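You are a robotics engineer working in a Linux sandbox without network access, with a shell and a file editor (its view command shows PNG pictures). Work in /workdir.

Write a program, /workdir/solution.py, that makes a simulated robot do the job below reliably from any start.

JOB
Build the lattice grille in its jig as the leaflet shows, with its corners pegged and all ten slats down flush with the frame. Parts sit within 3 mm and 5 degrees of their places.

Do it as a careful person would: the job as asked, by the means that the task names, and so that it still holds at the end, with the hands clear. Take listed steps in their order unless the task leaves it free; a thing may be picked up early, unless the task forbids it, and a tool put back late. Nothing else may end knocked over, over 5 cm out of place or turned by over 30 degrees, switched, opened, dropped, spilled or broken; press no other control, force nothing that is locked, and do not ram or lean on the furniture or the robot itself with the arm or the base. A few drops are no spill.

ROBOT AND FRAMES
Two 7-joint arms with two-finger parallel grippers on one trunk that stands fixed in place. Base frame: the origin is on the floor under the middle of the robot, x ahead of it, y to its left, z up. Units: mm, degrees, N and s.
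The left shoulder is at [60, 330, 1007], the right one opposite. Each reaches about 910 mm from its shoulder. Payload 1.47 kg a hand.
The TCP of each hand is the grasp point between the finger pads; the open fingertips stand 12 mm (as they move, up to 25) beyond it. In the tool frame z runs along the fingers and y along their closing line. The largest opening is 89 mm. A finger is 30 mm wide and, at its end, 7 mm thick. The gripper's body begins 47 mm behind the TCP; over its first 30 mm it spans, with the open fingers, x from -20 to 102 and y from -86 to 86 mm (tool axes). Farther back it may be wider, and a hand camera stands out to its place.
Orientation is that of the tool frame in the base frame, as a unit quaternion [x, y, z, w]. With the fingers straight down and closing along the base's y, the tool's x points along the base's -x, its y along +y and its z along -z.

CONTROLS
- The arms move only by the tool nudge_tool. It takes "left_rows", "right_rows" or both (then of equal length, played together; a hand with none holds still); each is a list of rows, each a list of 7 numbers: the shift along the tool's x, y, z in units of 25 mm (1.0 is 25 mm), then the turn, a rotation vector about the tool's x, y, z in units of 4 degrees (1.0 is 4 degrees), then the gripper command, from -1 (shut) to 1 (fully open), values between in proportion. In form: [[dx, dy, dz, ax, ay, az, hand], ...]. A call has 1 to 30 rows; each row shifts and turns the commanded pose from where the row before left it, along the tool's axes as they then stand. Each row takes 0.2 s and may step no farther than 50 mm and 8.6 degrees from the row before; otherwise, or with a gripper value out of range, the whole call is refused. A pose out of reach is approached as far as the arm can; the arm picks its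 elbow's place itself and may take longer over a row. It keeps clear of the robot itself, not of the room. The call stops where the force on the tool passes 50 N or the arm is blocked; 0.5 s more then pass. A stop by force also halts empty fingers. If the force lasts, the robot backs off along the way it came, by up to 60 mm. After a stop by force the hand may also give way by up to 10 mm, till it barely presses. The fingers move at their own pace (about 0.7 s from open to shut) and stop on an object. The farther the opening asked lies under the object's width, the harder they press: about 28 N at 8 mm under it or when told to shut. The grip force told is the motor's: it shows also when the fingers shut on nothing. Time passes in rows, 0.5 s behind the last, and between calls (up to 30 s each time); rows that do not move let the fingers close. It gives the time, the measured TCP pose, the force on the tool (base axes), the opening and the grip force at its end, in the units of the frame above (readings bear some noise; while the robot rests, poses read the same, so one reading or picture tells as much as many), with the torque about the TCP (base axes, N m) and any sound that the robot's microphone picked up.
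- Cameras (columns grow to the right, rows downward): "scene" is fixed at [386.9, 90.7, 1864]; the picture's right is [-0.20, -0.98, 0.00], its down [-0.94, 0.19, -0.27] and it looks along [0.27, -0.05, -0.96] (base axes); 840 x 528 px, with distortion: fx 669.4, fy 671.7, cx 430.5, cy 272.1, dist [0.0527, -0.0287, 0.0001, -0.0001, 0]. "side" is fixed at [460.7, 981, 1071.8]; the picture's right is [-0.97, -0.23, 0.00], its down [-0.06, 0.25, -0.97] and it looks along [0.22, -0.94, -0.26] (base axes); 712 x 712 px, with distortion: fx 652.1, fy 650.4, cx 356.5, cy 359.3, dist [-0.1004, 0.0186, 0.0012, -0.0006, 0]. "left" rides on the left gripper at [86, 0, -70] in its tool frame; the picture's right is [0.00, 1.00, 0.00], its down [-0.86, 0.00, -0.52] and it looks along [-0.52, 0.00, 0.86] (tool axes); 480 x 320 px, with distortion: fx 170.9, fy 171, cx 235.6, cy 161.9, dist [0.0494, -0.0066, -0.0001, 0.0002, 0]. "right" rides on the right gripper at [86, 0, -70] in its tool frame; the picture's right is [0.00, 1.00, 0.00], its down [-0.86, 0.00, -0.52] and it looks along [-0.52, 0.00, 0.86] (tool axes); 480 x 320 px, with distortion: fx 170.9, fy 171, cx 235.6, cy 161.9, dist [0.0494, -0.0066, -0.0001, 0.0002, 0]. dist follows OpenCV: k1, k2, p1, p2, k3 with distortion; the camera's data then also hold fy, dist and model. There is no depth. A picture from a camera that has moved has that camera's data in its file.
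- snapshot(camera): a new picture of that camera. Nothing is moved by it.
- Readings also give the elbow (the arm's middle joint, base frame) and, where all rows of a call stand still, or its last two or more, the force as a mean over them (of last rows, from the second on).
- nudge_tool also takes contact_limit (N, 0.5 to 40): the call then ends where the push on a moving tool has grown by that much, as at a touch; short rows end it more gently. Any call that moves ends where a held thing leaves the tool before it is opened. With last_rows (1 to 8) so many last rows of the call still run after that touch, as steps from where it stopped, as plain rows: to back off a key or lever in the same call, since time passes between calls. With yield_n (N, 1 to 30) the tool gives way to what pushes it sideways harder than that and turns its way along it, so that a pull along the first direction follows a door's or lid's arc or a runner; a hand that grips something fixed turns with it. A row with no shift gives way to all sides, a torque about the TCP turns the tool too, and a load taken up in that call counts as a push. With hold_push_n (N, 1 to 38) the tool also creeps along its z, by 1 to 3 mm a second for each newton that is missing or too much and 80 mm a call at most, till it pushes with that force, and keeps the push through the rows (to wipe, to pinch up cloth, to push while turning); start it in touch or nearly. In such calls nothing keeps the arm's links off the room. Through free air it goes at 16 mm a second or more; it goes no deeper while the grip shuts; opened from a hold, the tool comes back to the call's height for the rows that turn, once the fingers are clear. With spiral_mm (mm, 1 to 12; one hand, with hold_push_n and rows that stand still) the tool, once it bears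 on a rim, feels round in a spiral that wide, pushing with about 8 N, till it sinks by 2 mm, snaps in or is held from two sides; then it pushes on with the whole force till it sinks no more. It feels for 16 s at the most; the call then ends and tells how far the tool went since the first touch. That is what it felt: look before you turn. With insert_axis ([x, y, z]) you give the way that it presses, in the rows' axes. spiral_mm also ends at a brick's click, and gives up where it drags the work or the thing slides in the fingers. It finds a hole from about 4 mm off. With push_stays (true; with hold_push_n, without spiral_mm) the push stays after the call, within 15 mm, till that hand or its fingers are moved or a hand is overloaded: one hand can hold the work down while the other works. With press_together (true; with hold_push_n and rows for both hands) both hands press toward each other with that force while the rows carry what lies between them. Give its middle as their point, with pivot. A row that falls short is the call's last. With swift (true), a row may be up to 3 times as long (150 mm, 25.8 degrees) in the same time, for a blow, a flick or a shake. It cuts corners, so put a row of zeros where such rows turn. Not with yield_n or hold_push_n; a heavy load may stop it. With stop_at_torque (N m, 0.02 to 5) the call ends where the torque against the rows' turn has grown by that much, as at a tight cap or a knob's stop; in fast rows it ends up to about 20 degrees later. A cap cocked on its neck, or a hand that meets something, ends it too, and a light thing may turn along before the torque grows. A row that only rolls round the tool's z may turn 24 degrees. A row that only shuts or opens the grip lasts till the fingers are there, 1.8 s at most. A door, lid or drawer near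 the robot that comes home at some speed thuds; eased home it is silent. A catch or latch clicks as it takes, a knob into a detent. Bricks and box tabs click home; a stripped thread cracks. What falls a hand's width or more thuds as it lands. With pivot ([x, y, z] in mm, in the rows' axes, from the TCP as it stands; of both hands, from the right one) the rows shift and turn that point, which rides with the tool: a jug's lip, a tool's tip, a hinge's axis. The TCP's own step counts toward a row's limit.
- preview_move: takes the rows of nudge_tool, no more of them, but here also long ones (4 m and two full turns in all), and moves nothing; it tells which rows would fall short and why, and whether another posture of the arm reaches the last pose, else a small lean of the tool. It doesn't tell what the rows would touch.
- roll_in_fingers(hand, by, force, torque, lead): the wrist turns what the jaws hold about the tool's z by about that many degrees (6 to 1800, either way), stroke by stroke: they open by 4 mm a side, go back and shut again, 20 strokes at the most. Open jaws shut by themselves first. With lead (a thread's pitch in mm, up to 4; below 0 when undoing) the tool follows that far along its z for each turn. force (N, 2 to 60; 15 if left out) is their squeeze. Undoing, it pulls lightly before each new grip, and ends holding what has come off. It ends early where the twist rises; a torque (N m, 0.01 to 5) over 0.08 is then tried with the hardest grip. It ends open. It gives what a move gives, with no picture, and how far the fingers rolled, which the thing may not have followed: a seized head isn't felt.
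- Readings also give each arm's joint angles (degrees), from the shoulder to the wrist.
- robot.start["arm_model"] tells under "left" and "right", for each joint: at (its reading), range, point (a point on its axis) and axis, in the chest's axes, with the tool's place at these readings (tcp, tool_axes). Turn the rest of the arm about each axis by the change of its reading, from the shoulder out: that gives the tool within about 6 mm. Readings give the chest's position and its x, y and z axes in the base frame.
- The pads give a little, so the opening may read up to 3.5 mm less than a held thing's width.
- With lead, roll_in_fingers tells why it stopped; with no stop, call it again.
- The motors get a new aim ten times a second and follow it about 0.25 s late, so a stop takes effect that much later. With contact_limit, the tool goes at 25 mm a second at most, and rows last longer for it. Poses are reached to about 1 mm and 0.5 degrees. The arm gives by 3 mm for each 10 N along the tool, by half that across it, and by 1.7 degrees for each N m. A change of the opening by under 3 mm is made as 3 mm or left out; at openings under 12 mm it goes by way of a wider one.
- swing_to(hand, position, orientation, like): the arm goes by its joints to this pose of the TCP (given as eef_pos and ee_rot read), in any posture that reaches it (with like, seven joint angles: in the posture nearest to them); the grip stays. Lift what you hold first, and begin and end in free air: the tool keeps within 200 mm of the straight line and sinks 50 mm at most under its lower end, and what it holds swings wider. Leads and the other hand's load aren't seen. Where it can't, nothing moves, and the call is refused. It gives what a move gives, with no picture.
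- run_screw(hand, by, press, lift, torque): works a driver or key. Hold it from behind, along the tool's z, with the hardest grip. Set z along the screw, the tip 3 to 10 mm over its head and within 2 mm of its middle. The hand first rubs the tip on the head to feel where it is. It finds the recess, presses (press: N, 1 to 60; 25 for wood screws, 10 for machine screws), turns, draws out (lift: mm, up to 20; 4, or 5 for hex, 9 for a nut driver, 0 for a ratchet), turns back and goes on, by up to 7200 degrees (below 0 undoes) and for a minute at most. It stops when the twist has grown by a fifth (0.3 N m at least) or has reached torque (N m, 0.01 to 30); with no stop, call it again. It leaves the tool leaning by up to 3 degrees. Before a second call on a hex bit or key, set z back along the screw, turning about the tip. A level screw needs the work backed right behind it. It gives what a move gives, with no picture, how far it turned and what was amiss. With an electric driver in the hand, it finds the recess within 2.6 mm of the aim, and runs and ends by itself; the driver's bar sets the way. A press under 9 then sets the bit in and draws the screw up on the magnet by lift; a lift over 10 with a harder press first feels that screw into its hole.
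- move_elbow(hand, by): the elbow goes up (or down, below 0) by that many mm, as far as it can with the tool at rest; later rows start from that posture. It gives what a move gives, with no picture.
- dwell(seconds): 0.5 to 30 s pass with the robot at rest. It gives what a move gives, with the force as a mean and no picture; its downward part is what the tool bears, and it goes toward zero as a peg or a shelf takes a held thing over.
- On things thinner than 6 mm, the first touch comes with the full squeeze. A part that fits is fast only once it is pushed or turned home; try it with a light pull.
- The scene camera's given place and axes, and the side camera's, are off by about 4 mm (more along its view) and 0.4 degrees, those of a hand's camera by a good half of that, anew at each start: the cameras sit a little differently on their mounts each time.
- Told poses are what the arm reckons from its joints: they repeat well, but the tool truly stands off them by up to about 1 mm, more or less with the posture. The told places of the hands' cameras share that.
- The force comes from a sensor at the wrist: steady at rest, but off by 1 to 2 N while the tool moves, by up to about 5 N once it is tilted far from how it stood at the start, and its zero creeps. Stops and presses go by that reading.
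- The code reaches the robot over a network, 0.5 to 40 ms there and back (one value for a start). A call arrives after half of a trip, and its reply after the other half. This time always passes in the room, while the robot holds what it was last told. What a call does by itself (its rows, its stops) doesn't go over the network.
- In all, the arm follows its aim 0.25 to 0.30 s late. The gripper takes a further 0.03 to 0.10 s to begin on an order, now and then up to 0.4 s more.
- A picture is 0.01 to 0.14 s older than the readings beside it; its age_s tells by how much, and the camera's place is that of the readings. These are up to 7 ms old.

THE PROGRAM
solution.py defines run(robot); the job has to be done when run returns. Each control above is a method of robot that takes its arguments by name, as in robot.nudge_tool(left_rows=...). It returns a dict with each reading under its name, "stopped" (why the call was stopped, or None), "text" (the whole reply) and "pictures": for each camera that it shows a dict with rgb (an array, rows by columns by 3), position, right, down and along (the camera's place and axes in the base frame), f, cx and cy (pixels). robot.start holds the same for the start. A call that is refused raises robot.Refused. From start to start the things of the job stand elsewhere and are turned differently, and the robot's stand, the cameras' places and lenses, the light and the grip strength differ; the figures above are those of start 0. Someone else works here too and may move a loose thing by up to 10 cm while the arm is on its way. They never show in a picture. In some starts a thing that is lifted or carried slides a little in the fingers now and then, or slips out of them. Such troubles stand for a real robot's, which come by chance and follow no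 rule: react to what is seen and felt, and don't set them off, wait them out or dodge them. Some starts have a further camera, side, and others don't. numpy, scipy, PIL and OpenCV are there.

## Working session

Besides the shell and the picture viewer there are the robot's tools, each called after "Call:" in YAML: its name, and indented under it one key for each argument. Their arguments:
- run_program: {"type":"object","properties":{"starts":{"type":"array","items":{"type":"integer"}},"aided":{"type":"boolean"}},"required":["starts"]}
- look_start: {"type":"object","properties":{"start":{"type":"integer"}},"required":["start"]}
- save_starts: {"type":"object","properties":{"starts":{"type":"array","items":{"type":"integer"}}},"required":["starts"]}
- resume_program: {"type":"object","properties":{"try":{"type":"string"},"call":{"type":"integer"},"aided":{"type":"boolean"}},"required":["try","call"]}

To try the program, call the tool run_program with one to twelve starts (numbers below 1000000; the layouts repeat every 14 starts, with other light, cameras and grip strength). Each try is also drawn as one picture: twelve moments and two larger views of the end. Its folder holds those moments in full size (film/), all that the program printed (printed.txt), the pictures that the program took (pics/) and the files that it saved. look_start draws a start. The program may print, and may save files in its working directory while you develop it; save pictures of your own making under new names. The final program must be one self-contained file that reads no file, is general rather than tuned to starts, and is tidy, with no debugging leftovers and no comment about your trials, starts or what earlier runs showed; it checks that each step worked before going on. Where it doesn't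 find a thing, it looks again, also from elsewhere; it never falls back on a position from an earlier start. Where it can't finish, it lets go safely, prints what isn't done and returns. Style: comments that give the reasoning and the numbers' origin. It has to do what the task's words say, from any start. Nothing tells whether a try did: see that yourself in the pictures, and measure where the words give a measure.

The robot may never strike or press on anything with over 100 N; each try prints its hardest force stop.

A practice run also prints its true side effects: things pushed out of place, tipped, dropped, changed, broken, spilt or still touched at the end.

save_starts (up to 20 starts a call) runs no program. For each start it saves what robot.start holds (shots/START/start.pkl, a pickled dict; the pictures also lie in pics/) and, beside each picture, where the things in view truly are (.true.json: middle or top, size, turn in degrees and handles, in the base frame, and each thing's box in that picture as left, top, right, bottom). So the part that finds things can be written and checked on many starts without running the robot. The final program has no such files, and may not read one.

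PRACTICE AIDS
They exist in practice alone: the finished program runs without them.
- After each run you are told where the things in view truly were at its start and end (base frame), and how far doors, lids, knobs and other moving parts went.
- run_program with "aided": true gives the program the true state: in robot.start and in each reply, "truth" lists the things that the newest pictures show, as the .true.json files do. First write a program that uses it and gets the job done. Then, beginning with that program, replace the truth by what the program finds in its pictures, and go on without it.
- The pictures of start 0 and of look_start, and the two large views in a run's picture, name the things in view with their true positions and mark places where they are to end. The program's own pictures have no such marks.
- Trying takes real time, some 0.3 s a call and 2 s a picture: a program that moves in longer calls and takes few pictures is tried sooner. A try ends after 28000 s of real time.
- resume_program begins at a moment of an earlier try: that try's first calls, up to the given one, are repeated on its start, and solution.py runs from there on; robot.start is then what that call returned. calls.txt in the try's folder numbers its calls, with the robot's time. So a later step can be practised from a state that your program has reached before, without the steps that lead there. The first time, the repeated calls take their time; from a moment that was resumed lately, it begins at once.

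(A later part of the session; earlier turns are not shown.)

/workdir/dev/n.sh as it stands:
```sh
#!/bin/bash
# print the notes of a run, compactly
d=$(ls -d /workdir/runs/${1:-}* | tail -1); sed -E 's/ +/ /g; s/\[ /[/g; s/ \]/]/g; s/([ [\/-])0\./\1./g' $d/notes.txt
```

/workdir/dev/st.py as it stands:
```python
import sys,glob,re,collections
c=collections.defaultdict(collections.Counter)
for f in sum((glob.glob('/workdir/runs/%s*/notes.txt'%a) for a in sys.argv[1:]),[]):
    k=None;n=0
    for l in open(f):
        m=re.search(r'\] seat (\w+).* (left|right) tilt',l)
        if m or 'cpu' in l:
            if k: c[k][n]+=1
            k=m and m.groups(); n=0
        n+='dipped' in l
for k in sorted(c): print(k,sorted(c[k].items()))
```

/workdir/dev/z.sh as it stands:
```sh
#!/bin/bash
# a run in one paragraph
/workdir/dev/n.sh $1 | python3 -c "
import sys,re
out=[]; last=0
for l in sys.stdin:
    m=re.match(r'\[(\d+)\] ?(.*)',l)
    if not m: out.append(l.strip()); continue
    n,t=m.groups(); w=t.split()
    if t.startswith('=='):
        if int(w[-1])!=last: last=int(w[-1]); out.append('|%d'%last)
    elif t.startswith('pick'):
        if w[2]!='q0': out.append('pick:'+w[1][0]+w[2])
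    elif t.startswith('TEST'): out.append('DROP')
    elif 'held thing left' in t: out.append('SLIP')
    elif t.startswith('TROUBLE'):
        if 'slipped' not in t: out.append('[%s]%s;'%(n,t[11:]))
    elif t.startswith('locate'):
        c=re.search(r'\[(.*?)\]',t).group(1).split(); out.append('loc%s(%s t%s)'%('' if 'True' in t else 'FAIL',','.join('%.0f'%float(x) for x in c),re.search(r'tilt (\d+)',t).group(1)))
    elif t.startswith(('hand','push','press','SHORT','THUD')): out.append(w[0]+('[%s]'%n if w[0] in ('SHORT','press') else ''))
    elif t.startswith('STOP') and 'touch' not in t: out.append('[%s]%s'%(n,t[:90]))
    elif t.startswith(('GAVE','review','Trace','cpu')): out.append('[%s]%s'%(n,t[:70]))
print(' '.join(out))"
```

Call:
run_program:
  starts: [40,41,42,43,44,45,46,47,48,49]

```text
start 40: the program ran to its end; ended at 1205 s after 741 calls; force stops 0; side effects: none; picture: runs/028_start40/film.png
truly, at the start (base frame, mm): long frame rail middle [660.0, 229.0, 754.0], turned 2.0 degrees; short frame stile middle [796.0, -278.0, 754.0], turned -90.0 degrees; long frame rail middle [708.0, 291.0, 754.0], turned 2.0 degrees; short frame stile middle [899.0, -290.0, 754.0], turned -70.0 degrees; maple slat middle [558.0, -268.0, 758.0], turned -86.0 degrees; maple slat middle [596.0, -266.0, 758.0], turned -86.0 degrees; maple slat middle [634.0, -263.0, 758.0], turned -86.0 degrees; maple slat middle [672.0, -261.0, 758.0], turned -86.0 degrees; maple slat middle [710.0, -259.0, 758.0], turned -86.0 degrees; maple slat middle [748.0, -256.0, 758.0], turned -86.0 degrees; walnut slat middle [743.0, 481.0, 758.0], turned -18.0 degrees; walnut slat middle [731.0, 445.0, 758.0], turned -18.0 degrees; walnut slat middle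 [720.0, 409.0, 758.0], turned -18.0 degrees; walnut slat middle [708.0, 373.0, 758.0], turned -18.0 degrees; corner peg middle [563.0, 0.0, 761.0], turned -91.0 degrees; corner peg middle [562.0, -46.0, 761.0], turned -91.0 degrees
truly, at the end (base frame, mm): long frame rail middle [826.0, 20.0, 763.0], turned 90.0 degrees; short frame stile middle [734.0, 145.0, 763.0], turned 180.0 degrees; long frame rail middle [643.0, 20.0, 763.0], turned -90.0 degrees; short frame stile middle [734.0, -105.0, 763.0], turned 0.0 degrees; maple slat middle [734.0, -63.0, 765.0], turned 180.0 degrees; maple slat middle [734.0, -30.0, 765.0], turned 180.0 degrees; maple slat middle [734.0, 4.0, 765.0], turned 0.0 degrees; maple slat middle [734.0, 37.0, 765.0], turned -180.0 degrees; maple slat middle [734.0, 70.0, 765.0], turned -180.0 degrees; maple slat middle [734.0, 104.0, 765.0], turned -180.0 degrees; walnut slat middle [684.0, 20.0, 765.0], turned -90.0 degrees; walnut slat middle [718.0, 20.0, 765.0], turned -90.0 degrees; walnut slat middle [751.0, 20.0, 765.0], turned -90.0 degrees; walnut slat middle [784.0, 20.0, 765.0], turned -90.0 degrees; corner peg middle [643.0, 145.0, 771.0], turned 179.0 degrees; corner peg middle [643.0, -105.0, 771.0], turned 160.0 degrees
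Not finished: the rail doesn't go down in its seat.

start 41: the program ran to its end; ended at 1042 s after 673 calls; force stops 0; side effects: none; picture: runs/028_start41/film.png
truly, at the start (base frame, mm): long frame rail middle [691.0, 217.0, 754.0], turned -2.0 degrees; short frame stile middle [800.0, -310.0, 754.0], turned -84.0 degrees; long frame rail middle [707.0, 281.0, 754.0], turned 3.0 degrees; short frame stile middle [894.0, -320.0, 754.0], turned -65.0 degrees; maple slat middle [547.0, -316.0, 758.0], turned -86.0 degrees; maple slat middle [585.0, -313.0, 758.0], turned -86.0 degrees; maple slat middle [623.0, -310.0, 758.0], turned -86.0 degrees; maple slat middle [661.0, -308.0, 758.0], turned -86.0 degrees; maple slat middle [699.0, -305.0, 758.0], turned -86.0 degrees; maple slat middle [737.0, -303.0, 758.0], turned -86.0 degrees; walnut slat middle [718.0, 460.0, 758.0], turned -11.0 degrees; walnut slat middle [711.0, 423.0, 758.0], turned -11.0 degrees; walnut slat middle [703.0, 386.0, 758.0], turned -11.0 degrees; walnut slat middle [696.0, 349.0, 758.0], turned -11.0 degrees; corner peg middle [572.0, 90.0, 761.0], turned -102.0 degrees; corner peg middle [563.0, 45.0, 761.0], turned -102.0 degrees
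truly, at the end (base frame, mm): long frame rail middle [643.0, 20.0, 763.0], turned -90.0 degrees; short frame stile middle [734.0, 145.0, 763.0], turned 180.0 degrees; long frame rail middle [827.0, 20.0, 763.0], turned 90.0 degrees; short frame stile middle [735.0, -105.0, 763.0], turned 0.0 degrees; maple slat middle [735.0, -64.0, 765.0], turned 180.0 degrees; maple slat middle [735.0, -30.0, 765.0], turned 0.0 degrees; maple slat middle [735.0, 3.0, 765.0], turned 180.0 degrees; maple slat middle [735.0, 36.0, 765.0], turned 180.0 degrees; maple slat middle [734.0, 70.0, 765.0], turned 180.0 degrees; maple slat middle [734.0, 103.0, 765.0], turned 0.0 degrees; walnut slat middle [684.0, 20.0, 765.0], turned -90.0 degrees; walnut slat middle [718.0, 19.0, 765.0], turned -90.0 degrees; walnut slat middle [751.0, 20.0, 765.0], turned -90.0 degrees; walnut slat middle [784.0, 20.0, 765.0], turned -90.0 degrees; corner peg middle [643.0, 145.0, 771.0], turned 161.0 degrees; corner peg middle [643.0, -105.0, 771.0], turned 180.0 degrees
The grille is built: frame pegged, all ten slats flush.

start 42: the program ran to its end; ended at 1149 s after 720 calls; force stops 0; side effects: none; picture: runs/028_start42/film.png
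truly, at the start (base frame, mm): long frame rail middle [684.0, 205.0, 754.0], turned 2.0 degrees; short frame stile middle [800.0, -324.0, 754.0], turned -95.0 degrees; long frame rail middle [676.0, 285.0, 754.0], turned -14.0 degrees; short frame stile middle [888.0, -194.0, 754.0], turned -102.0 degrees; maple slat middle [541.0, -259.0, 758.0], turned -86.0 degrees; maple slat middle [579.0, -256.0, 758.0], turned -86.0 degrees; maple slat middle [617.0, -254.0, 758.0], turned -86.0 degrees; maple slat middle [655.0, -251.0, 758.0], turned -86.0 degrees; maple slat middle [692.0, -248.0, 758.0], turned -86.0 degrees; maple slat middle [730.0, -246.0, 758.0], turned -86.0 degrees; walnut slat middle [689.0, 482.0, 758.0], turned 6.0 degrees; walnut slat middle [694.0, 444.0, 758.0], turned 6.0 degrees; walnut slat middle [698.0, 406.0, 758.0], turned 6.0 degrees; walnut slat middle [702.0, 369.0, 758.0], turned 6.0 degrees; corner peg middle [578.0, 40.0, 761.0], turned -93.0 degrees; corner peg middle [576.0, -6.0, 761.0], turned -93.0 degrees
truly, at the end (base frame, mm): long frame rail middle [644.0, 20.0, 763.0], turned -90.0 degrees; short frame stile middle [735.0, 145.0, 763.0], turned -180.0 degrees; long frame rail middle [827.0, 20.0, 763.0], turned 90.0 degrees; short frame stile middle [736.0, -106.0, 763.0], turned 0.0 degrees; maple slat middle [736.0, -64.0, 765.0], turned 180.0 degrees; maple slat middle [736.0, -30.0, 765.0], turned 180.0 degrees; maple slat middle [736.0, 3.0, 765.0], turned 0.0 degrees; maple slat middle [735.0, 37.0, 765.0], turned 180.0 degrees; maple slat middle [735.0, 70.0, 765.0], turned 180.0 degrees; maple slat middle [735.0, 103.0, 765.0], turned 0.0 degrees; walnut slat middle [786.0, 20.0, 765.0], turned -90.0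 degrees; walnut slat middle [752.0, 20.0, 765.0], turned -90.0 degrees; walnut slat middle [719.0, 20.0, 765.0], turned -90.0 degrees; walnut slat middle [685.0, 20.0, 765.0], turned 90.0 degrees; corner peg middle [643.0, 145.0, 771.0], turned 179.0 degrees; corner peg middle [644.0, -105.0, 771.0], turned -178.0 degrees
The grille is built: frame pegged, all ten slats flush.

start 43: the program ran to its end; ended at 1064 s after 674 calls; force stops 0; side effects: none; picture: runs/028_start43/film.png
truly, at the start (base frame, mm): long frame rail middle [721.0, 210.0, 754.0], turned 3.0 degrees; short frame stile middle [807.0, -329.0, 754.0], turned -92.0 degrees; long frame rail middle [705.0, 273.0, 754.0], turned 3.0 degrees; short frame stile middle [876.0, -302.0, 754.0], turned -89.0 degrees; maple slat middle [540.0, -243.0, 758.0], turned -93.0 degrees; maple slat middle [578.0, -245.0, 758.0], turned -93.0 degrees; maple slat middle [616.0, -247.0, 758.0], turned -93.0 degrees; maple slat middle [654.0, -249.0, 758.0], turned -93.0 degrees; maple slat middle [692.0, -251.0, 758.0], turned -93.0 degrees; maple slat middle [730.0, -254.0, 758.0], turned -93.0 degrees; walnut slat middle [751.0, 467.0, 758.0], turned 7.0 degrees; walnut slat middle [755.0, 429.0, 758.0], turned 7.0 degrees; walnut slat middle [759.0, 391.0, 758.0], turned 7.0 degrees; walnut slat middle [764.0, 354.0, 758.0], turned 7.0 degrees; corner peg middle [538.0, 33.0, 761.0], turned -81.0 degrees; corner peg middle [546.0, -13.0, 761.0], turned -81.0 degrees
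truly, at the end (base frame, mm): long frame rail middle [827.0, 20.0, 763.0], turned 90.0 degrees; short frame stile middle [734.0, 146.0, 763.0], turned 180.0 degrees; long frame rail middle [643.0, 20.0, 763.0], turned -90.0 degrees; short frame stile middle [735.0, -105.0, 763.0], turned 0.0 degrees; maple slat middle [735.0, -63.0, 765.0], turned -180.0 degrees; maple slat middle [735.0, -30.0, 765.0], turned 0.0 degrees; maple slat middle [735.0, 4.0, 765.0], turned 180.0 degrees; maple slat middle [734.0, 37.0, 765.0], turned -180.0 degrees; maple slat middle [734.0, 70.0, 765.0], turned -180.0 degrees; maple slat middle [734.0, 104.0, 765.0], turned 180.0 degrees; walnut slat middle [785.0, 20.0, 765.0], turned -90.0 degrees; walnut slat middle [751.0, 20.0, 765.0], turned -90.0 degrees; walnut slat middle [718.0, 20.0, 765.0], turned -90.0 degrees; walnut slat middle [684.0, 20.0, 765.0], turned -90.0 degrees; corner peg middle [643.0, 145.0, 771.0], turned -180.0 degrees; corner peg middle [643.0, -105.0, 771.0], turned 179.0 degrees
The grille is built: frame pegged, all ten slats flush.

start 44: the program ran to its end; ended at 1409 s after 809 calls; force stops 0; side effects: none; picture: runs/028_start44/film.png
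truly, at the start (base frame, mm): long frame rail middle [693.0, 226.0, 754.0], turned 1.0 degrees; short frame stile middle [819.0, -279.0, 754.0], turned -89.0 degrees; long frame rail middle [762.0, 274.0, 754.0], turned 2.0 degrees; short frame stile middle [926.0, -300.0, 754.0], turned -56.0 degrees; maple slat middle [560.0, -236.0, 758.0], turned -107.0 degrees; maple slat middle [596.0, -247.0, 758.0], turned -107.0 degrees; maple slat middle [632.0, -258.0, 758.0], turned -107.0 degrees; maple slat middle [669.0, -269.0, 758.0], turned -107.0 degrees; maple slat middle [705.0, -280.0, 758.0], turned -107.0 degrees; maple slat middle [741.0, -291.0, 758.0], turned -107.0 degrees; walnut slat middle [693.0, 462.0, 758.0], turned 1.0 degrees; walnut slat middle [694.0, 424.0, 758.0], turned 1.0 degrees; walnut slat middle [695.0, 386.0, 758.0], turned 1.0 degrees; walnut slat middle [696.0, 348.0, 758.0], turned 1.0 degrees; corner peg middle [552.0, 26.0, 761.0], turned -90.0 degrees; corner peg middle [552.0, -20.0, 761.0], turned -90.0 degrees
truly, at the end (base frame, mm): long frame rail middle [827.0, 20.0, 763.0], turned 90.0 degrees; short frame stile middle [735.0, 145.0, 763.0], turned 180.0 degrees; long frame rail middle [643.0, 20.0, 763.0], turned -90.0 degrees; short frame stile middle [734.0, -105.0, 763.0], turned 0.0 degrees; maple slat middle [734.0, -63.0, 765.0], turned 180.0 degrees; maple slat middle [734.0, -30.0, 765.0], turned 0.0 degrees; maple slat middle [735.0, 4.0, 765.0], turned 180.0 degrees; maple slat middle [735.0, 37.0, 765.0], turned 180.0 degrees; maple slat middle [735.0, 71.0, 765.0], turned 0.0 degrees; maple slat middle [735.0, 104.0, 765.0], turned 180.0 degrees; walnut slat middle [785.0, 21.0, 765.0], turned -90.0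 degrees; walnut slat middle [752.0, 20.0, 765.0], turned -90.0 degrees; walnut slat middle [718.0, 20.0, 765.0], turned -90.0 degrees; walnut slat middle [685.0, 20.0, 765.0], turned -90.0 degrees; corner peg middle [644.0, 145.0, 771.0], turned -180.0 degrees; corner peg middle [643.0, -105.0, 771.0], turned -180.0 degrees
Setback: the stile has slipped out of the fingers.
Setback: the stile has slipped out of the fingers.
Setback: the walnut slat has slipped out of the fingers.
The grille is built: frame pegged, all ten slats flush.

start 45: the program ran to its end; ended at 1074 s after 675 calls; force stops 0; side effects: none; picture: runs/028_start45/film.png
truly, at the start (base frame, mm): long frame rail middle [714.0, 220.0, 754.0], turned 5.0 degrees; short frame stile middle [825.0, -312.0, 754.0], turned -89.0 degrees; long frame rail middle [716.0, 297.0, 754.0], turned 1.0 degrees; short frame stile middle [877.0, -274.0, 754.0], turned -89.0 degrees; maple slat middle [567.0, -238.0, 758.0], turned -92.0 degrees; maple slat middle [605.0, -240.0, 758.0], turned -92.0 degrees; maple slat middle [643.0, -241.0, 758.0], turned -92.0 degrees; maple slat middle [681.0, -243.0, 758.0], turned -92.0 degrees; maple slat middle [719.0, -244.0, 758.0], turned -92.0 degrees; maple slat middle [757.0, -246.0, 758.0], turned -92.0 degrees; walnut slat middle [693.0, 484.0, 758.0], turned -19.0 degrees; walnut slat middle [681.0, 448.0, 758.0], turned -19.0 degrees; walnut slat middle [669.0, 412.0, 758.0], turned -19.0 degrees; walnut slat middle [656.0, 376.0, 758.0], turned -19.0 degrees; corner peg middle [570.0, 111.0, 761.0], turned -101.0 degrees; corner peg middle [561.0, 66.0, 761.0], turned -101.0 degrees
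truly, at the end (base frame, mm): long frame rail middle [643.0, 20.0, 763.0], turned -90.0 degrees; short frame stile middle [734.0, 145.0, 763.0], turned -180.0 degrees; long frame rail middle [827.0, 20.0, 763.0], turned 90.0 degrees; short frame stile middle [734.0, -105.0, 763.0], turned 0.0 degrees; maple slat middle [735.0, -64.0, 765.0], turned 180.0 degrees; maple slat middle [735.0, -30.0, 765.0], turned 0.0 degrees; maple slat middle [734.0, 3.0, 765.0], turned 0.0 degrees; maple slat middle [734.0, 36.0, 765.0], turned 180.0 degrees; maple slat middle [734.0, 70.0, 765.0], turned 0.0 degrees; maple slat middle [734.0, 103.0, 765.0], turned 180.0 degrees; walnut slat middle [684.0, 20.0, 765.0], turned 90.0 degrees; walnut slat middle [718.0, 20.0, 765.0], turned -90.0 degrees; walnut slat middle [751.0, 20.0, 765.0], turned -90.0 degrees; walnut slat middle [784.0, 20.0, 765.0], turned -90.0 degrees; corner peg middle [643.0, 145.0, 771.0], turned -180.0 degrees; corner peg middle [643.0, -105.0, 771.0], turned -179.0 degrees
The grille is built: frame pegged, all ten slats flush.

start 46: the program ran to its end; ended at 1168 s after 718 calls; force stops 0; side effects: none; picture: runs/028_start46/film.png
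truly, at the start (base frame, mm): long frame rail middle [736.0, 212.0, 754.0], turned -1.0 degrees; short frame stile middle [812.0, -329.0, 754.0], turned -93.0 degrees; long frame rail middle [780.0, 288.0, 754.0], turned 12.0 degrees; short frame stile middle [911.0, -221.0, 754.0], turned -95.0 degrees; maple slat middle [556.0, -291.0, 758.0], turned -79.0 degrees; maple slat middle [594.0, -284.0, 758.0], turned -79.0 degrees; maple slat middle [631.0, -277.0, 758.0], turned -79.0 degrees; maple slat middle [668.0, -270.0, 758.0], turned -79.0 degrees; maple slat middle [706.0, -262.0, 758.0], turned -79.0 degrees; maple slat middle [743.0, -255.0, 758.0], turned -79.0 degrees; walnut slat middle [736.0, 479.0, 758.0], turned 8.0 degrees; walnut slat middle [741.0, 441.0, 758.0], turned 8.0 degrees; walnut slat middle [746.0, 404.0, 758.0], turned 8.0 degrees; walnut slat middle [751.0, 366.0, 758.0], turned 8.0 degrees; corner peg middle [562.0, 81.0, 761.0], turned -88.0 degrees; corner peg middle [563.0, 35.0, 761.0], turned -88.0 degrees
truly, at the end (base frame, mm): long frame rail middle [826.0, 20.0, 763.0], turned 90.0 degrees; short frame stile middle [735.0, 145.0, 763.0], turned -180.0 degrees; long frame rail middle [643.0, 19.0, 763.0], turned -90.0 degrees; short frame stile middle [735.0, -105.0, 763.0], turned 0.0 degrees; maple slat middle [735.0, -64.0, 765.0], turned -180.0 degrees; maple slat middle [735.0, -31.0, 765.0], turned 0.0 degrees; maple slat middle [735.0, 3.0, 765.0], turned 0.0 degrees; maple slat middle [735.0, 36.0, 765.0], turned -180.0 degrees; maple slat middle [735.0, 70.0, 765.0], turned -180.0 degrees; maple slat middle [735.0, 103.0, 765.0], turned 0.0 degrees; walnut slat middle [785.0, 20.0, 765.0], turned -90.0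 degrees; walnut slat middle [751.0, 20.0, 765.0], turned -90.0 degrees; walnut slat middle [718.0, 19.0, 765.0], turned -90.0 degrees; walnut slat middle [684.0, 19.0, 765.0], turned 90.0 degrees; corner peg middle [643.0, 145.0, 771.0], turned -178.0 degrees; corner peg middle [643.0, -106.0, 771.0], turned -160.0 degrees
Setback: the stile is not where it was.
The grille is built: frame pegged, all ten slats flush.

start 47: the program ran to its end; ended at 1121 s after 704 calls; force stops 0; side effects: none; picture: runs/028_start47/film.png
truly, at the start (base frame, mm): long frame rail middle [673.0, 220.0, 754.0], turned -6.0 degrees; short frame stile middle [802.0, -318.0, 754.0], turned -79.0 degrees; long frame rail middle [695.0, 284.0, 754.0], turned -2.0 degrees; short frame stile middle [923.0, -288.0, 754.0], turned -78.0 degrees; maple slat middle [538.0, -257.0, 758.0], turned -88.0 degrees; maple slat middle [576.0, -256.0, 758.0], turned -88.0 degrees; maple slat middle [614.0, -255.0, 758.0], turned -88.0 degrees; maple slat middle [652.0, -254.0, 758.0], turned -88.0 degrees; maple slat middle [690.0, -253.0, 758.0], turned -88.0 degrees; maple slat middle [728.0, -252.0, 758.0], turned -88.0 degrees; walnut slat middle [644.0, 460.0, 758.0], turned 5.0 degrees; walnut slat middle [648.0, 422.0, 758.0], turned 5.0 degrees; walnut slat middle [651.0, 385.0, 758.0], turned 5.0 degrees; walnut slat middle [655.0, 347.0, 758.0], turned 5.0 degrees; corner peg middle [564.0, 28.0, 761.0], turned -99.0 degrees; corner peg middle [557.0, -17.0, 761.0], turned -99.0 degrees
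truly, at the end (base frame, mm): long frame rail middle [827.0, 19.0, 763.0], turned 90.0 degrees; short frame stile middle [734.0, 144.0, 763.0], turned -180.0 degrees; long frame rail middle [643.0, 19.0, 763.0], turned -90.0 degrees; short frame stile middle [735.0, -106.0, 763.0], turned 0.0 degrees; maple slat middle [735.0, -64.0, 765.0], turned 180.0 degrees; maple slat middle [735.0, -31.0, 765.0], turned 0.0 degrees; maple slat middle [735.0, 3.0, 765.0], turned -180.0 degrees; maple slat middle [735.0, 36.0, 765.0], turned 180.0 degrees; maple slat middle [734.0, 69.0, 765.0], turned 180.0 degrees; maple slat middle [734.0, 103.0, 765.0], turned 0.0 degrees; walnut slat middle [785.0, 19.0, 765.0], turned -90.0 degrees; walnut slat middle [751.0, 19.0, 765.0], turned -90.0 degrees; walnut slat middle [718.0, 19.0, 765.0], turned -90.0 degrees; walnut slat middle [684.0, 19.0, 765.0], turned 90.0 degrees; corner peg middle [643.0, 145.0, 771.0], turned -179.0 degrees; corner peg middle [643.0, -106.0, 771.0], turned -179.0 degrees
The grille is built: frame pegged, all ten slats flush.

start 48: the program ran to its end; ended at 1189 s after 737 calls; force stops 0; side effects: none; picture: runs/028_start48/film.png
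truly, at the start (base frame, mm): long frame rail middle [711.0, 219.0, 754.0], turned -2.0 degrees; short frame stile middle [823.0, -298.0, 754.0], turned -91.0 degrees; long frame rail middle [715.0, 267.0, 754.0], turned -1.0 degrees; short frame stile middle [884.0, -247.0, 754.0], turned -93.0 degrees; maple slat middle [563.0, -263.0, 758.0], turned -98.0 degrees; maple slat middle [600.0, -268.0, 758.0], turned -98.0 degrees; maple slat middle [638.0, -274.0, 758.0], turned -98.0 degrees; maple slat middle [676.0, -279.0, 758.0], turned -98.0 degrees; maple slat middle [713.0, -284.0, 758.0], turned -98.0 degrees; maple slat middle [751.0, -289.0, 758.0], turned -98.0 degrees; walnut slat middle [717.0, 448.0, 758.0], turned 11.0 degrees; walnut slat middle [724.0, 411.0, 758.0], turned 11.0 degrees; walnut slat middle [731.0, 374.0, 758.0], turned 11.0 degrees; walnut slat middle [739.0, 337.0, 758.0], turned 11.0 degrees; corner peg middle [561.0, 62.0, 761.0], turned -91.0 degrees; corner peg middle [560.0, 16.0, 761.0], turned -91.0 degrees
truly, at the end (base frame, mm): long frame rail middle [827.0, 20.0, 763.0], turned 90.0 degrees; short frame stile middle [734.0, 145.0, 763.0], turned 180.0 degrees; long frame rail middle [643.0, 20.0, 763.0], turned -90.0 degrees; short frame stile middle [735.0, -105.0, 763.0], turned 0.0 degrees; maple slat middle [735.0, -64.0, 765.0], turned 180.0 degrees; maple slat middle [735.0, -30.0, 765.0], turned 180.0 degrees; maple slat middle [735.0, 3.0, 765.0], turned 0.0 degrees; maple slat middle [734.0, 36.0, 765.0], turned 180.0 degrees; maple slat middle [734.0, 70.0, 765.0], turned 180.0 degrees; maple slat middle [734.0, 103.0, 765.0], turned 180.0 degrees; walnut slat middle [785.0, 20.0, 765.0], turned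 -90.0 degrees; walnut slat middle [751.0, 20.0, 765.0], turned -90.0 degrees; walnut slat middle [718.0, 20.0, 765.0], turned -90.0 degrees; walnut slat middle [684.0, 20.0, 765.0], turned 90.0 degrees; corner peg middle [643.0, 145.0, 771.0], turned -179.0 degrees; corner peg middle [643.0, -105.0, 771.0], turned 180.0 degrees
Setback: the rail has slipped out of the fingers.
The grille is built: frame pegged, all ten slats flush.

start 49: the program ran to its end; ended at 1281 s after 862 calls; force stops 0; side effects: none; picture: runs/028_start49/film.png
truly, at the start (base frame, mm): long frame rail middle [758.0, 222.0, 754.0], turned -2.0 degrees; short frame stile middle [795.0, -257.0, 754.0], turned -90.0 degrees; long frame rail middle [724.0, 271.0, 754.0], turned 0.0 degrees; short frame stile middle [862.0, -299.0, 754.0], turned -78.0 degrees; maple slat middle [558.0, -287.0, 758.0], turned -91.0 degrees; maple slat middle [596.0, -288.0, 758.0], turned -91.0 degrees; maple slat middle [634.0, -288.0, 758.0], turned -91.0 degrees; maple slat middle [672.0, -289.0, 758.0], turned -91.0 degrees; maple slat middle [710.0, -290.0, 758.0], turned -91.0 degrees; maple slat middle [748.0, -290.0, 758.0], turned -91.0 degrees; walnut slat middle [685.0, 477.0, 758.0], turned 24.0 degrees; walnut slat middle [701.0, 443.0, 758.0], turned 24.0 degrees; walnut slat middle [717.0, 408.0, 758.0], turned 24.0 degrees; walnut slat middle [732.0, 374.0, 758.0], turned 24.0 degrees; corner peg middle [549.0, 120.0, 761.0], turned -79.0 degrees; corner peg middle [557.0, 75.0, 761.0], turned -79.0 degrees
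truly, at the end (base frame, mm): long frame rail middle [643.0, 20.0, 763.0], turned -90.0 degrees; short frame stile middle [734.0, 145.0, 763.0], turned 180.0 degrees; long frame rail middle [827.0, 19.0, 763.0], turned 90.0 degrees; short frame stile middle [735.0, -106.0, 763.0], turned 0.0 degrees; maple slat middle [735.0, -64.0, 765.0], turned 0.0 degrees; maple slat middle [735.0, -30.0, 765.0], turned 0.0 degrees; maple slat middle [735.0, 3.0, 765.0], turned 0.0 degrees; maple slat middle [735.0, 36.0, 765.0], turned 180.0 degrees; maple slat middle [735.0, 70.0, 765.0], turned 180.0 degrees; maple slat middle [735.0, 103.0, 765.0], turned 180.0 degrees; walnut slat middle [785.0, 19.0, 765.0], turned -90.0 degrees; walnut slat middle [751.0, 20.0, 765.0], turned -90.0 degrees; walnut slat middle [718.0, 20.0, 765.0], turned -90.0 degrees; walnut slat middle [685.0, 20.0, 765.0], turned 90.0 degrees; corner peg middle [643.0, 145.0, 771.0], turned 179.0 degrees; corner peg middle [644.0, -105.0, 771.0], turned 178.0 degrees
Setback: the rail doesn't go into its seat.
Setback: the maple slat has slipped out of the fingers.
The grille is built: frame pegged, all ten slats flush.
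```

```bash
cd /workdir/dev; for s in 40 41 42 43 44 45 46 47 48 49; do echo -n "$s: "; ./z.sh 028_start$s | sed -E 's/(\|[0-9]+ )+(\|[0-9]+ )/\2/g' | cut -c1-500; done; python st.py 028; ./n.sh 028_start40 | tail -8 | cut -c1-200; ./n.sh 028_start49 | grep -B75 "rail doesn't go" | grep -v 'above\|differ' | sed -E 's/ #[0-9]+ [0-9]+\/[0-9.]+\/[0-9.]+//2g' | cut -c1-110 | head -28
```

```text
40: |3 push loc(873,-299,753 t1) |17 press[690] press[705] SHORT[710] SHORT[712] press[722] SHORT[727] SHORT[729] [739]GAVE UP the rail doesn't go down in its seat [741]cpu 131 time 1205.5
41: |17 [673]cpu 110 time 1042.2
42: |3 push loc(873,-191,754 t1) |17 [720]cpu 131 time 1149.1
43: |3 push loc(861,-303,754 t1) |17 [674]cpu 124 time 1063.6
44: |3 SLIP loc(934,-292,753 t1) push loc(935,-292,753 t2) push loc(935,-293,754 t1) push loc(922,-301,754 t1) SLIP SHORT[274] loc(702,9,762 t1) |17 SLIP locFAIL(782,18,754 t134) loc(692,463,757 t0) [809]cpu 180 time 1409.1
45: |3 push loc(851,-273,754 t0) |17 [675]cpu 122 time 1073.9
46: |3 push [155] stile is not where it was; loc(911,-220,753 t1) push loc(861,-219,754 t0) |17 [718]cpu 139 time 1167.7
47: |3 push loc(869,-300,753 t2) |17 [704]cpu 127 time 1121.4
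48: |1 SLIP loc(716,267,754 t0) |3 push loc(855,-242,754 t1) |17 [737]cpu 137 time 1188.6
49: SHORT[141] SHORT[146] SHORT[170] SHORT[191] SHORT[202] [228] rail doesn't go into its seat; SHORT[236] loc(712,-46,762 t1) |13 SLIP loc(558,-287,758 t0) |15 press[774] SHORT[780] SHORT[782] |17 [862]cpu 148 time 1281.4
('maple', 'right') [(1, 58), (2, 2)]
('peg', 'left') [(1, 30)]
('peg', 'right') [(1, 9), (2, 1)]
('rail', 'left') [(0, 1), (1, 20), (14, 1)]
('stile', 'left') [(1, 3), (2, 2)]
('stile', 'right') [(1, 14), (2, 1)]
('walnut', 'left') [(1, 28), (2, 8), (3, 2), (4, 2)]
[722] way round rail [461. 445. 447. 228.]
[722] press right [1.79 .09] 38
[727] SHORT right [-2.79 -6.21 -9.33 .75 .33 -.34] [36.2, 83.4, -52.2, 30.1, 59.1, 50.1, 99.5]
[729] SHORT right [3.45 5.81 10.11 -.66 -.3 .13] [36.1, 81.4, -51.9, 30.7, 58.4, 51.8, 99.3]
[739] placed [1.56 .12 .86 .06 .31 .1] #200 160/.96/.12 #201 162/.98/.14 #202 139/.98/.13 [.96 .36] [.97 .69] [.94 .55] 
[739] way round rail [452. 437. 439. 227.]
[739] GAVE UP the rail doesn't go down in its seat
[741] cpu 131 time 1205.5
[75] held [.14 -.23 .59 -1.49 .19 .14] #6 108/.99/.22 [.84 .8]
[80] held [.02 -.11 -.45 .83 -.36 .07] #8 117/.98/.28 [.91 .86]
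[82] STOP row 5 ( touch
[85] held [.17 .09 .2 .54 .5 .06] #10 118/.97/.29 [.94 .86]
[85] dipped [.64 -.08 7.92 -12.81 -.4 .12] [.6 .1 -.4]
[89] held [-.13 .21 .22 .36 -.02 .] #12 114/.94/.28 [.91 .82]
[92] STOP row 5 ( touch
[95] held [-.02 -.14 -.23 -.06 .39 -.14] #14 116/.97/.31 [.93 .86]
[95] dipped [1.76 .46 9.54 -12.74 -.45 .21] [2.9 .2 1.]
[100] held [.36 .13 -.08 .29 .01 .2] #16 122/1.00/.30 [.94 .9]
[103] STOP row 4 ( touch
[106] held [-.32 -.25 .5 -.02 .27 -.04] #18 122/1.00/.33 [.95 .9]
[106] dipped [1.64 .58 9.96 -12.83 -.56 .38] [3. .7 1.]
[111] held [.19 -.08 -.38 .1 -.12 -.04] #20 117/.99/.33 [.94 .9]
[114] STOP row 4 ( touch
[117] held [-.19 .43 .15 .07 .1 .09] #22 116/.99/.30 [.94 .89]
[117] dipped [1. 1.74 11.1 -12.71 -.41 .23] [5.9 -.4 -.1]
[122] held [.25 -.05 -.09 -.01 -.11 -.06] #24 117/1.00/.32 [.93 .88]
[125] STOP row 4 ( touch
[128] held [-.34 .02 -.11 .06 .13 .01] #26 117/1.00/.33 [.94 .87]
[128] dipped [1.5 3.38 12.01 -12.3 -.14 .37] [1. -.5 1.]
[133] held [-.13 -.08 -.13 .06 -.01 -.01] #28 115/.98/.33 [.94 .87]
[136] STOP row 4 ( touch
[139] held [.36 -.01 .46 -.15 -.18 -.09] #30 116/.97/.28 [.94 .84]
[139] dipped [1.81 4.66 12.11 -12.23 -.01 .17] [. .6 1.]
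[141] SHORT left [-1.29 5.41 -1.39 .28 -.03 -.06] [8.1, 85.0, 28.3, 16.4, -4.4, 64.1, -84.3]
[144] held [-.02 .04 .04 .04 .03 -.01] #32 117/1.00/.29 [.94 .88]
[146] SHORT left [-1.61 5.91 -1.71 .31 -.05 -.04] [7.9, 84.6, 28.3, 17.4, -4.5, 63.7, -84.2]
```

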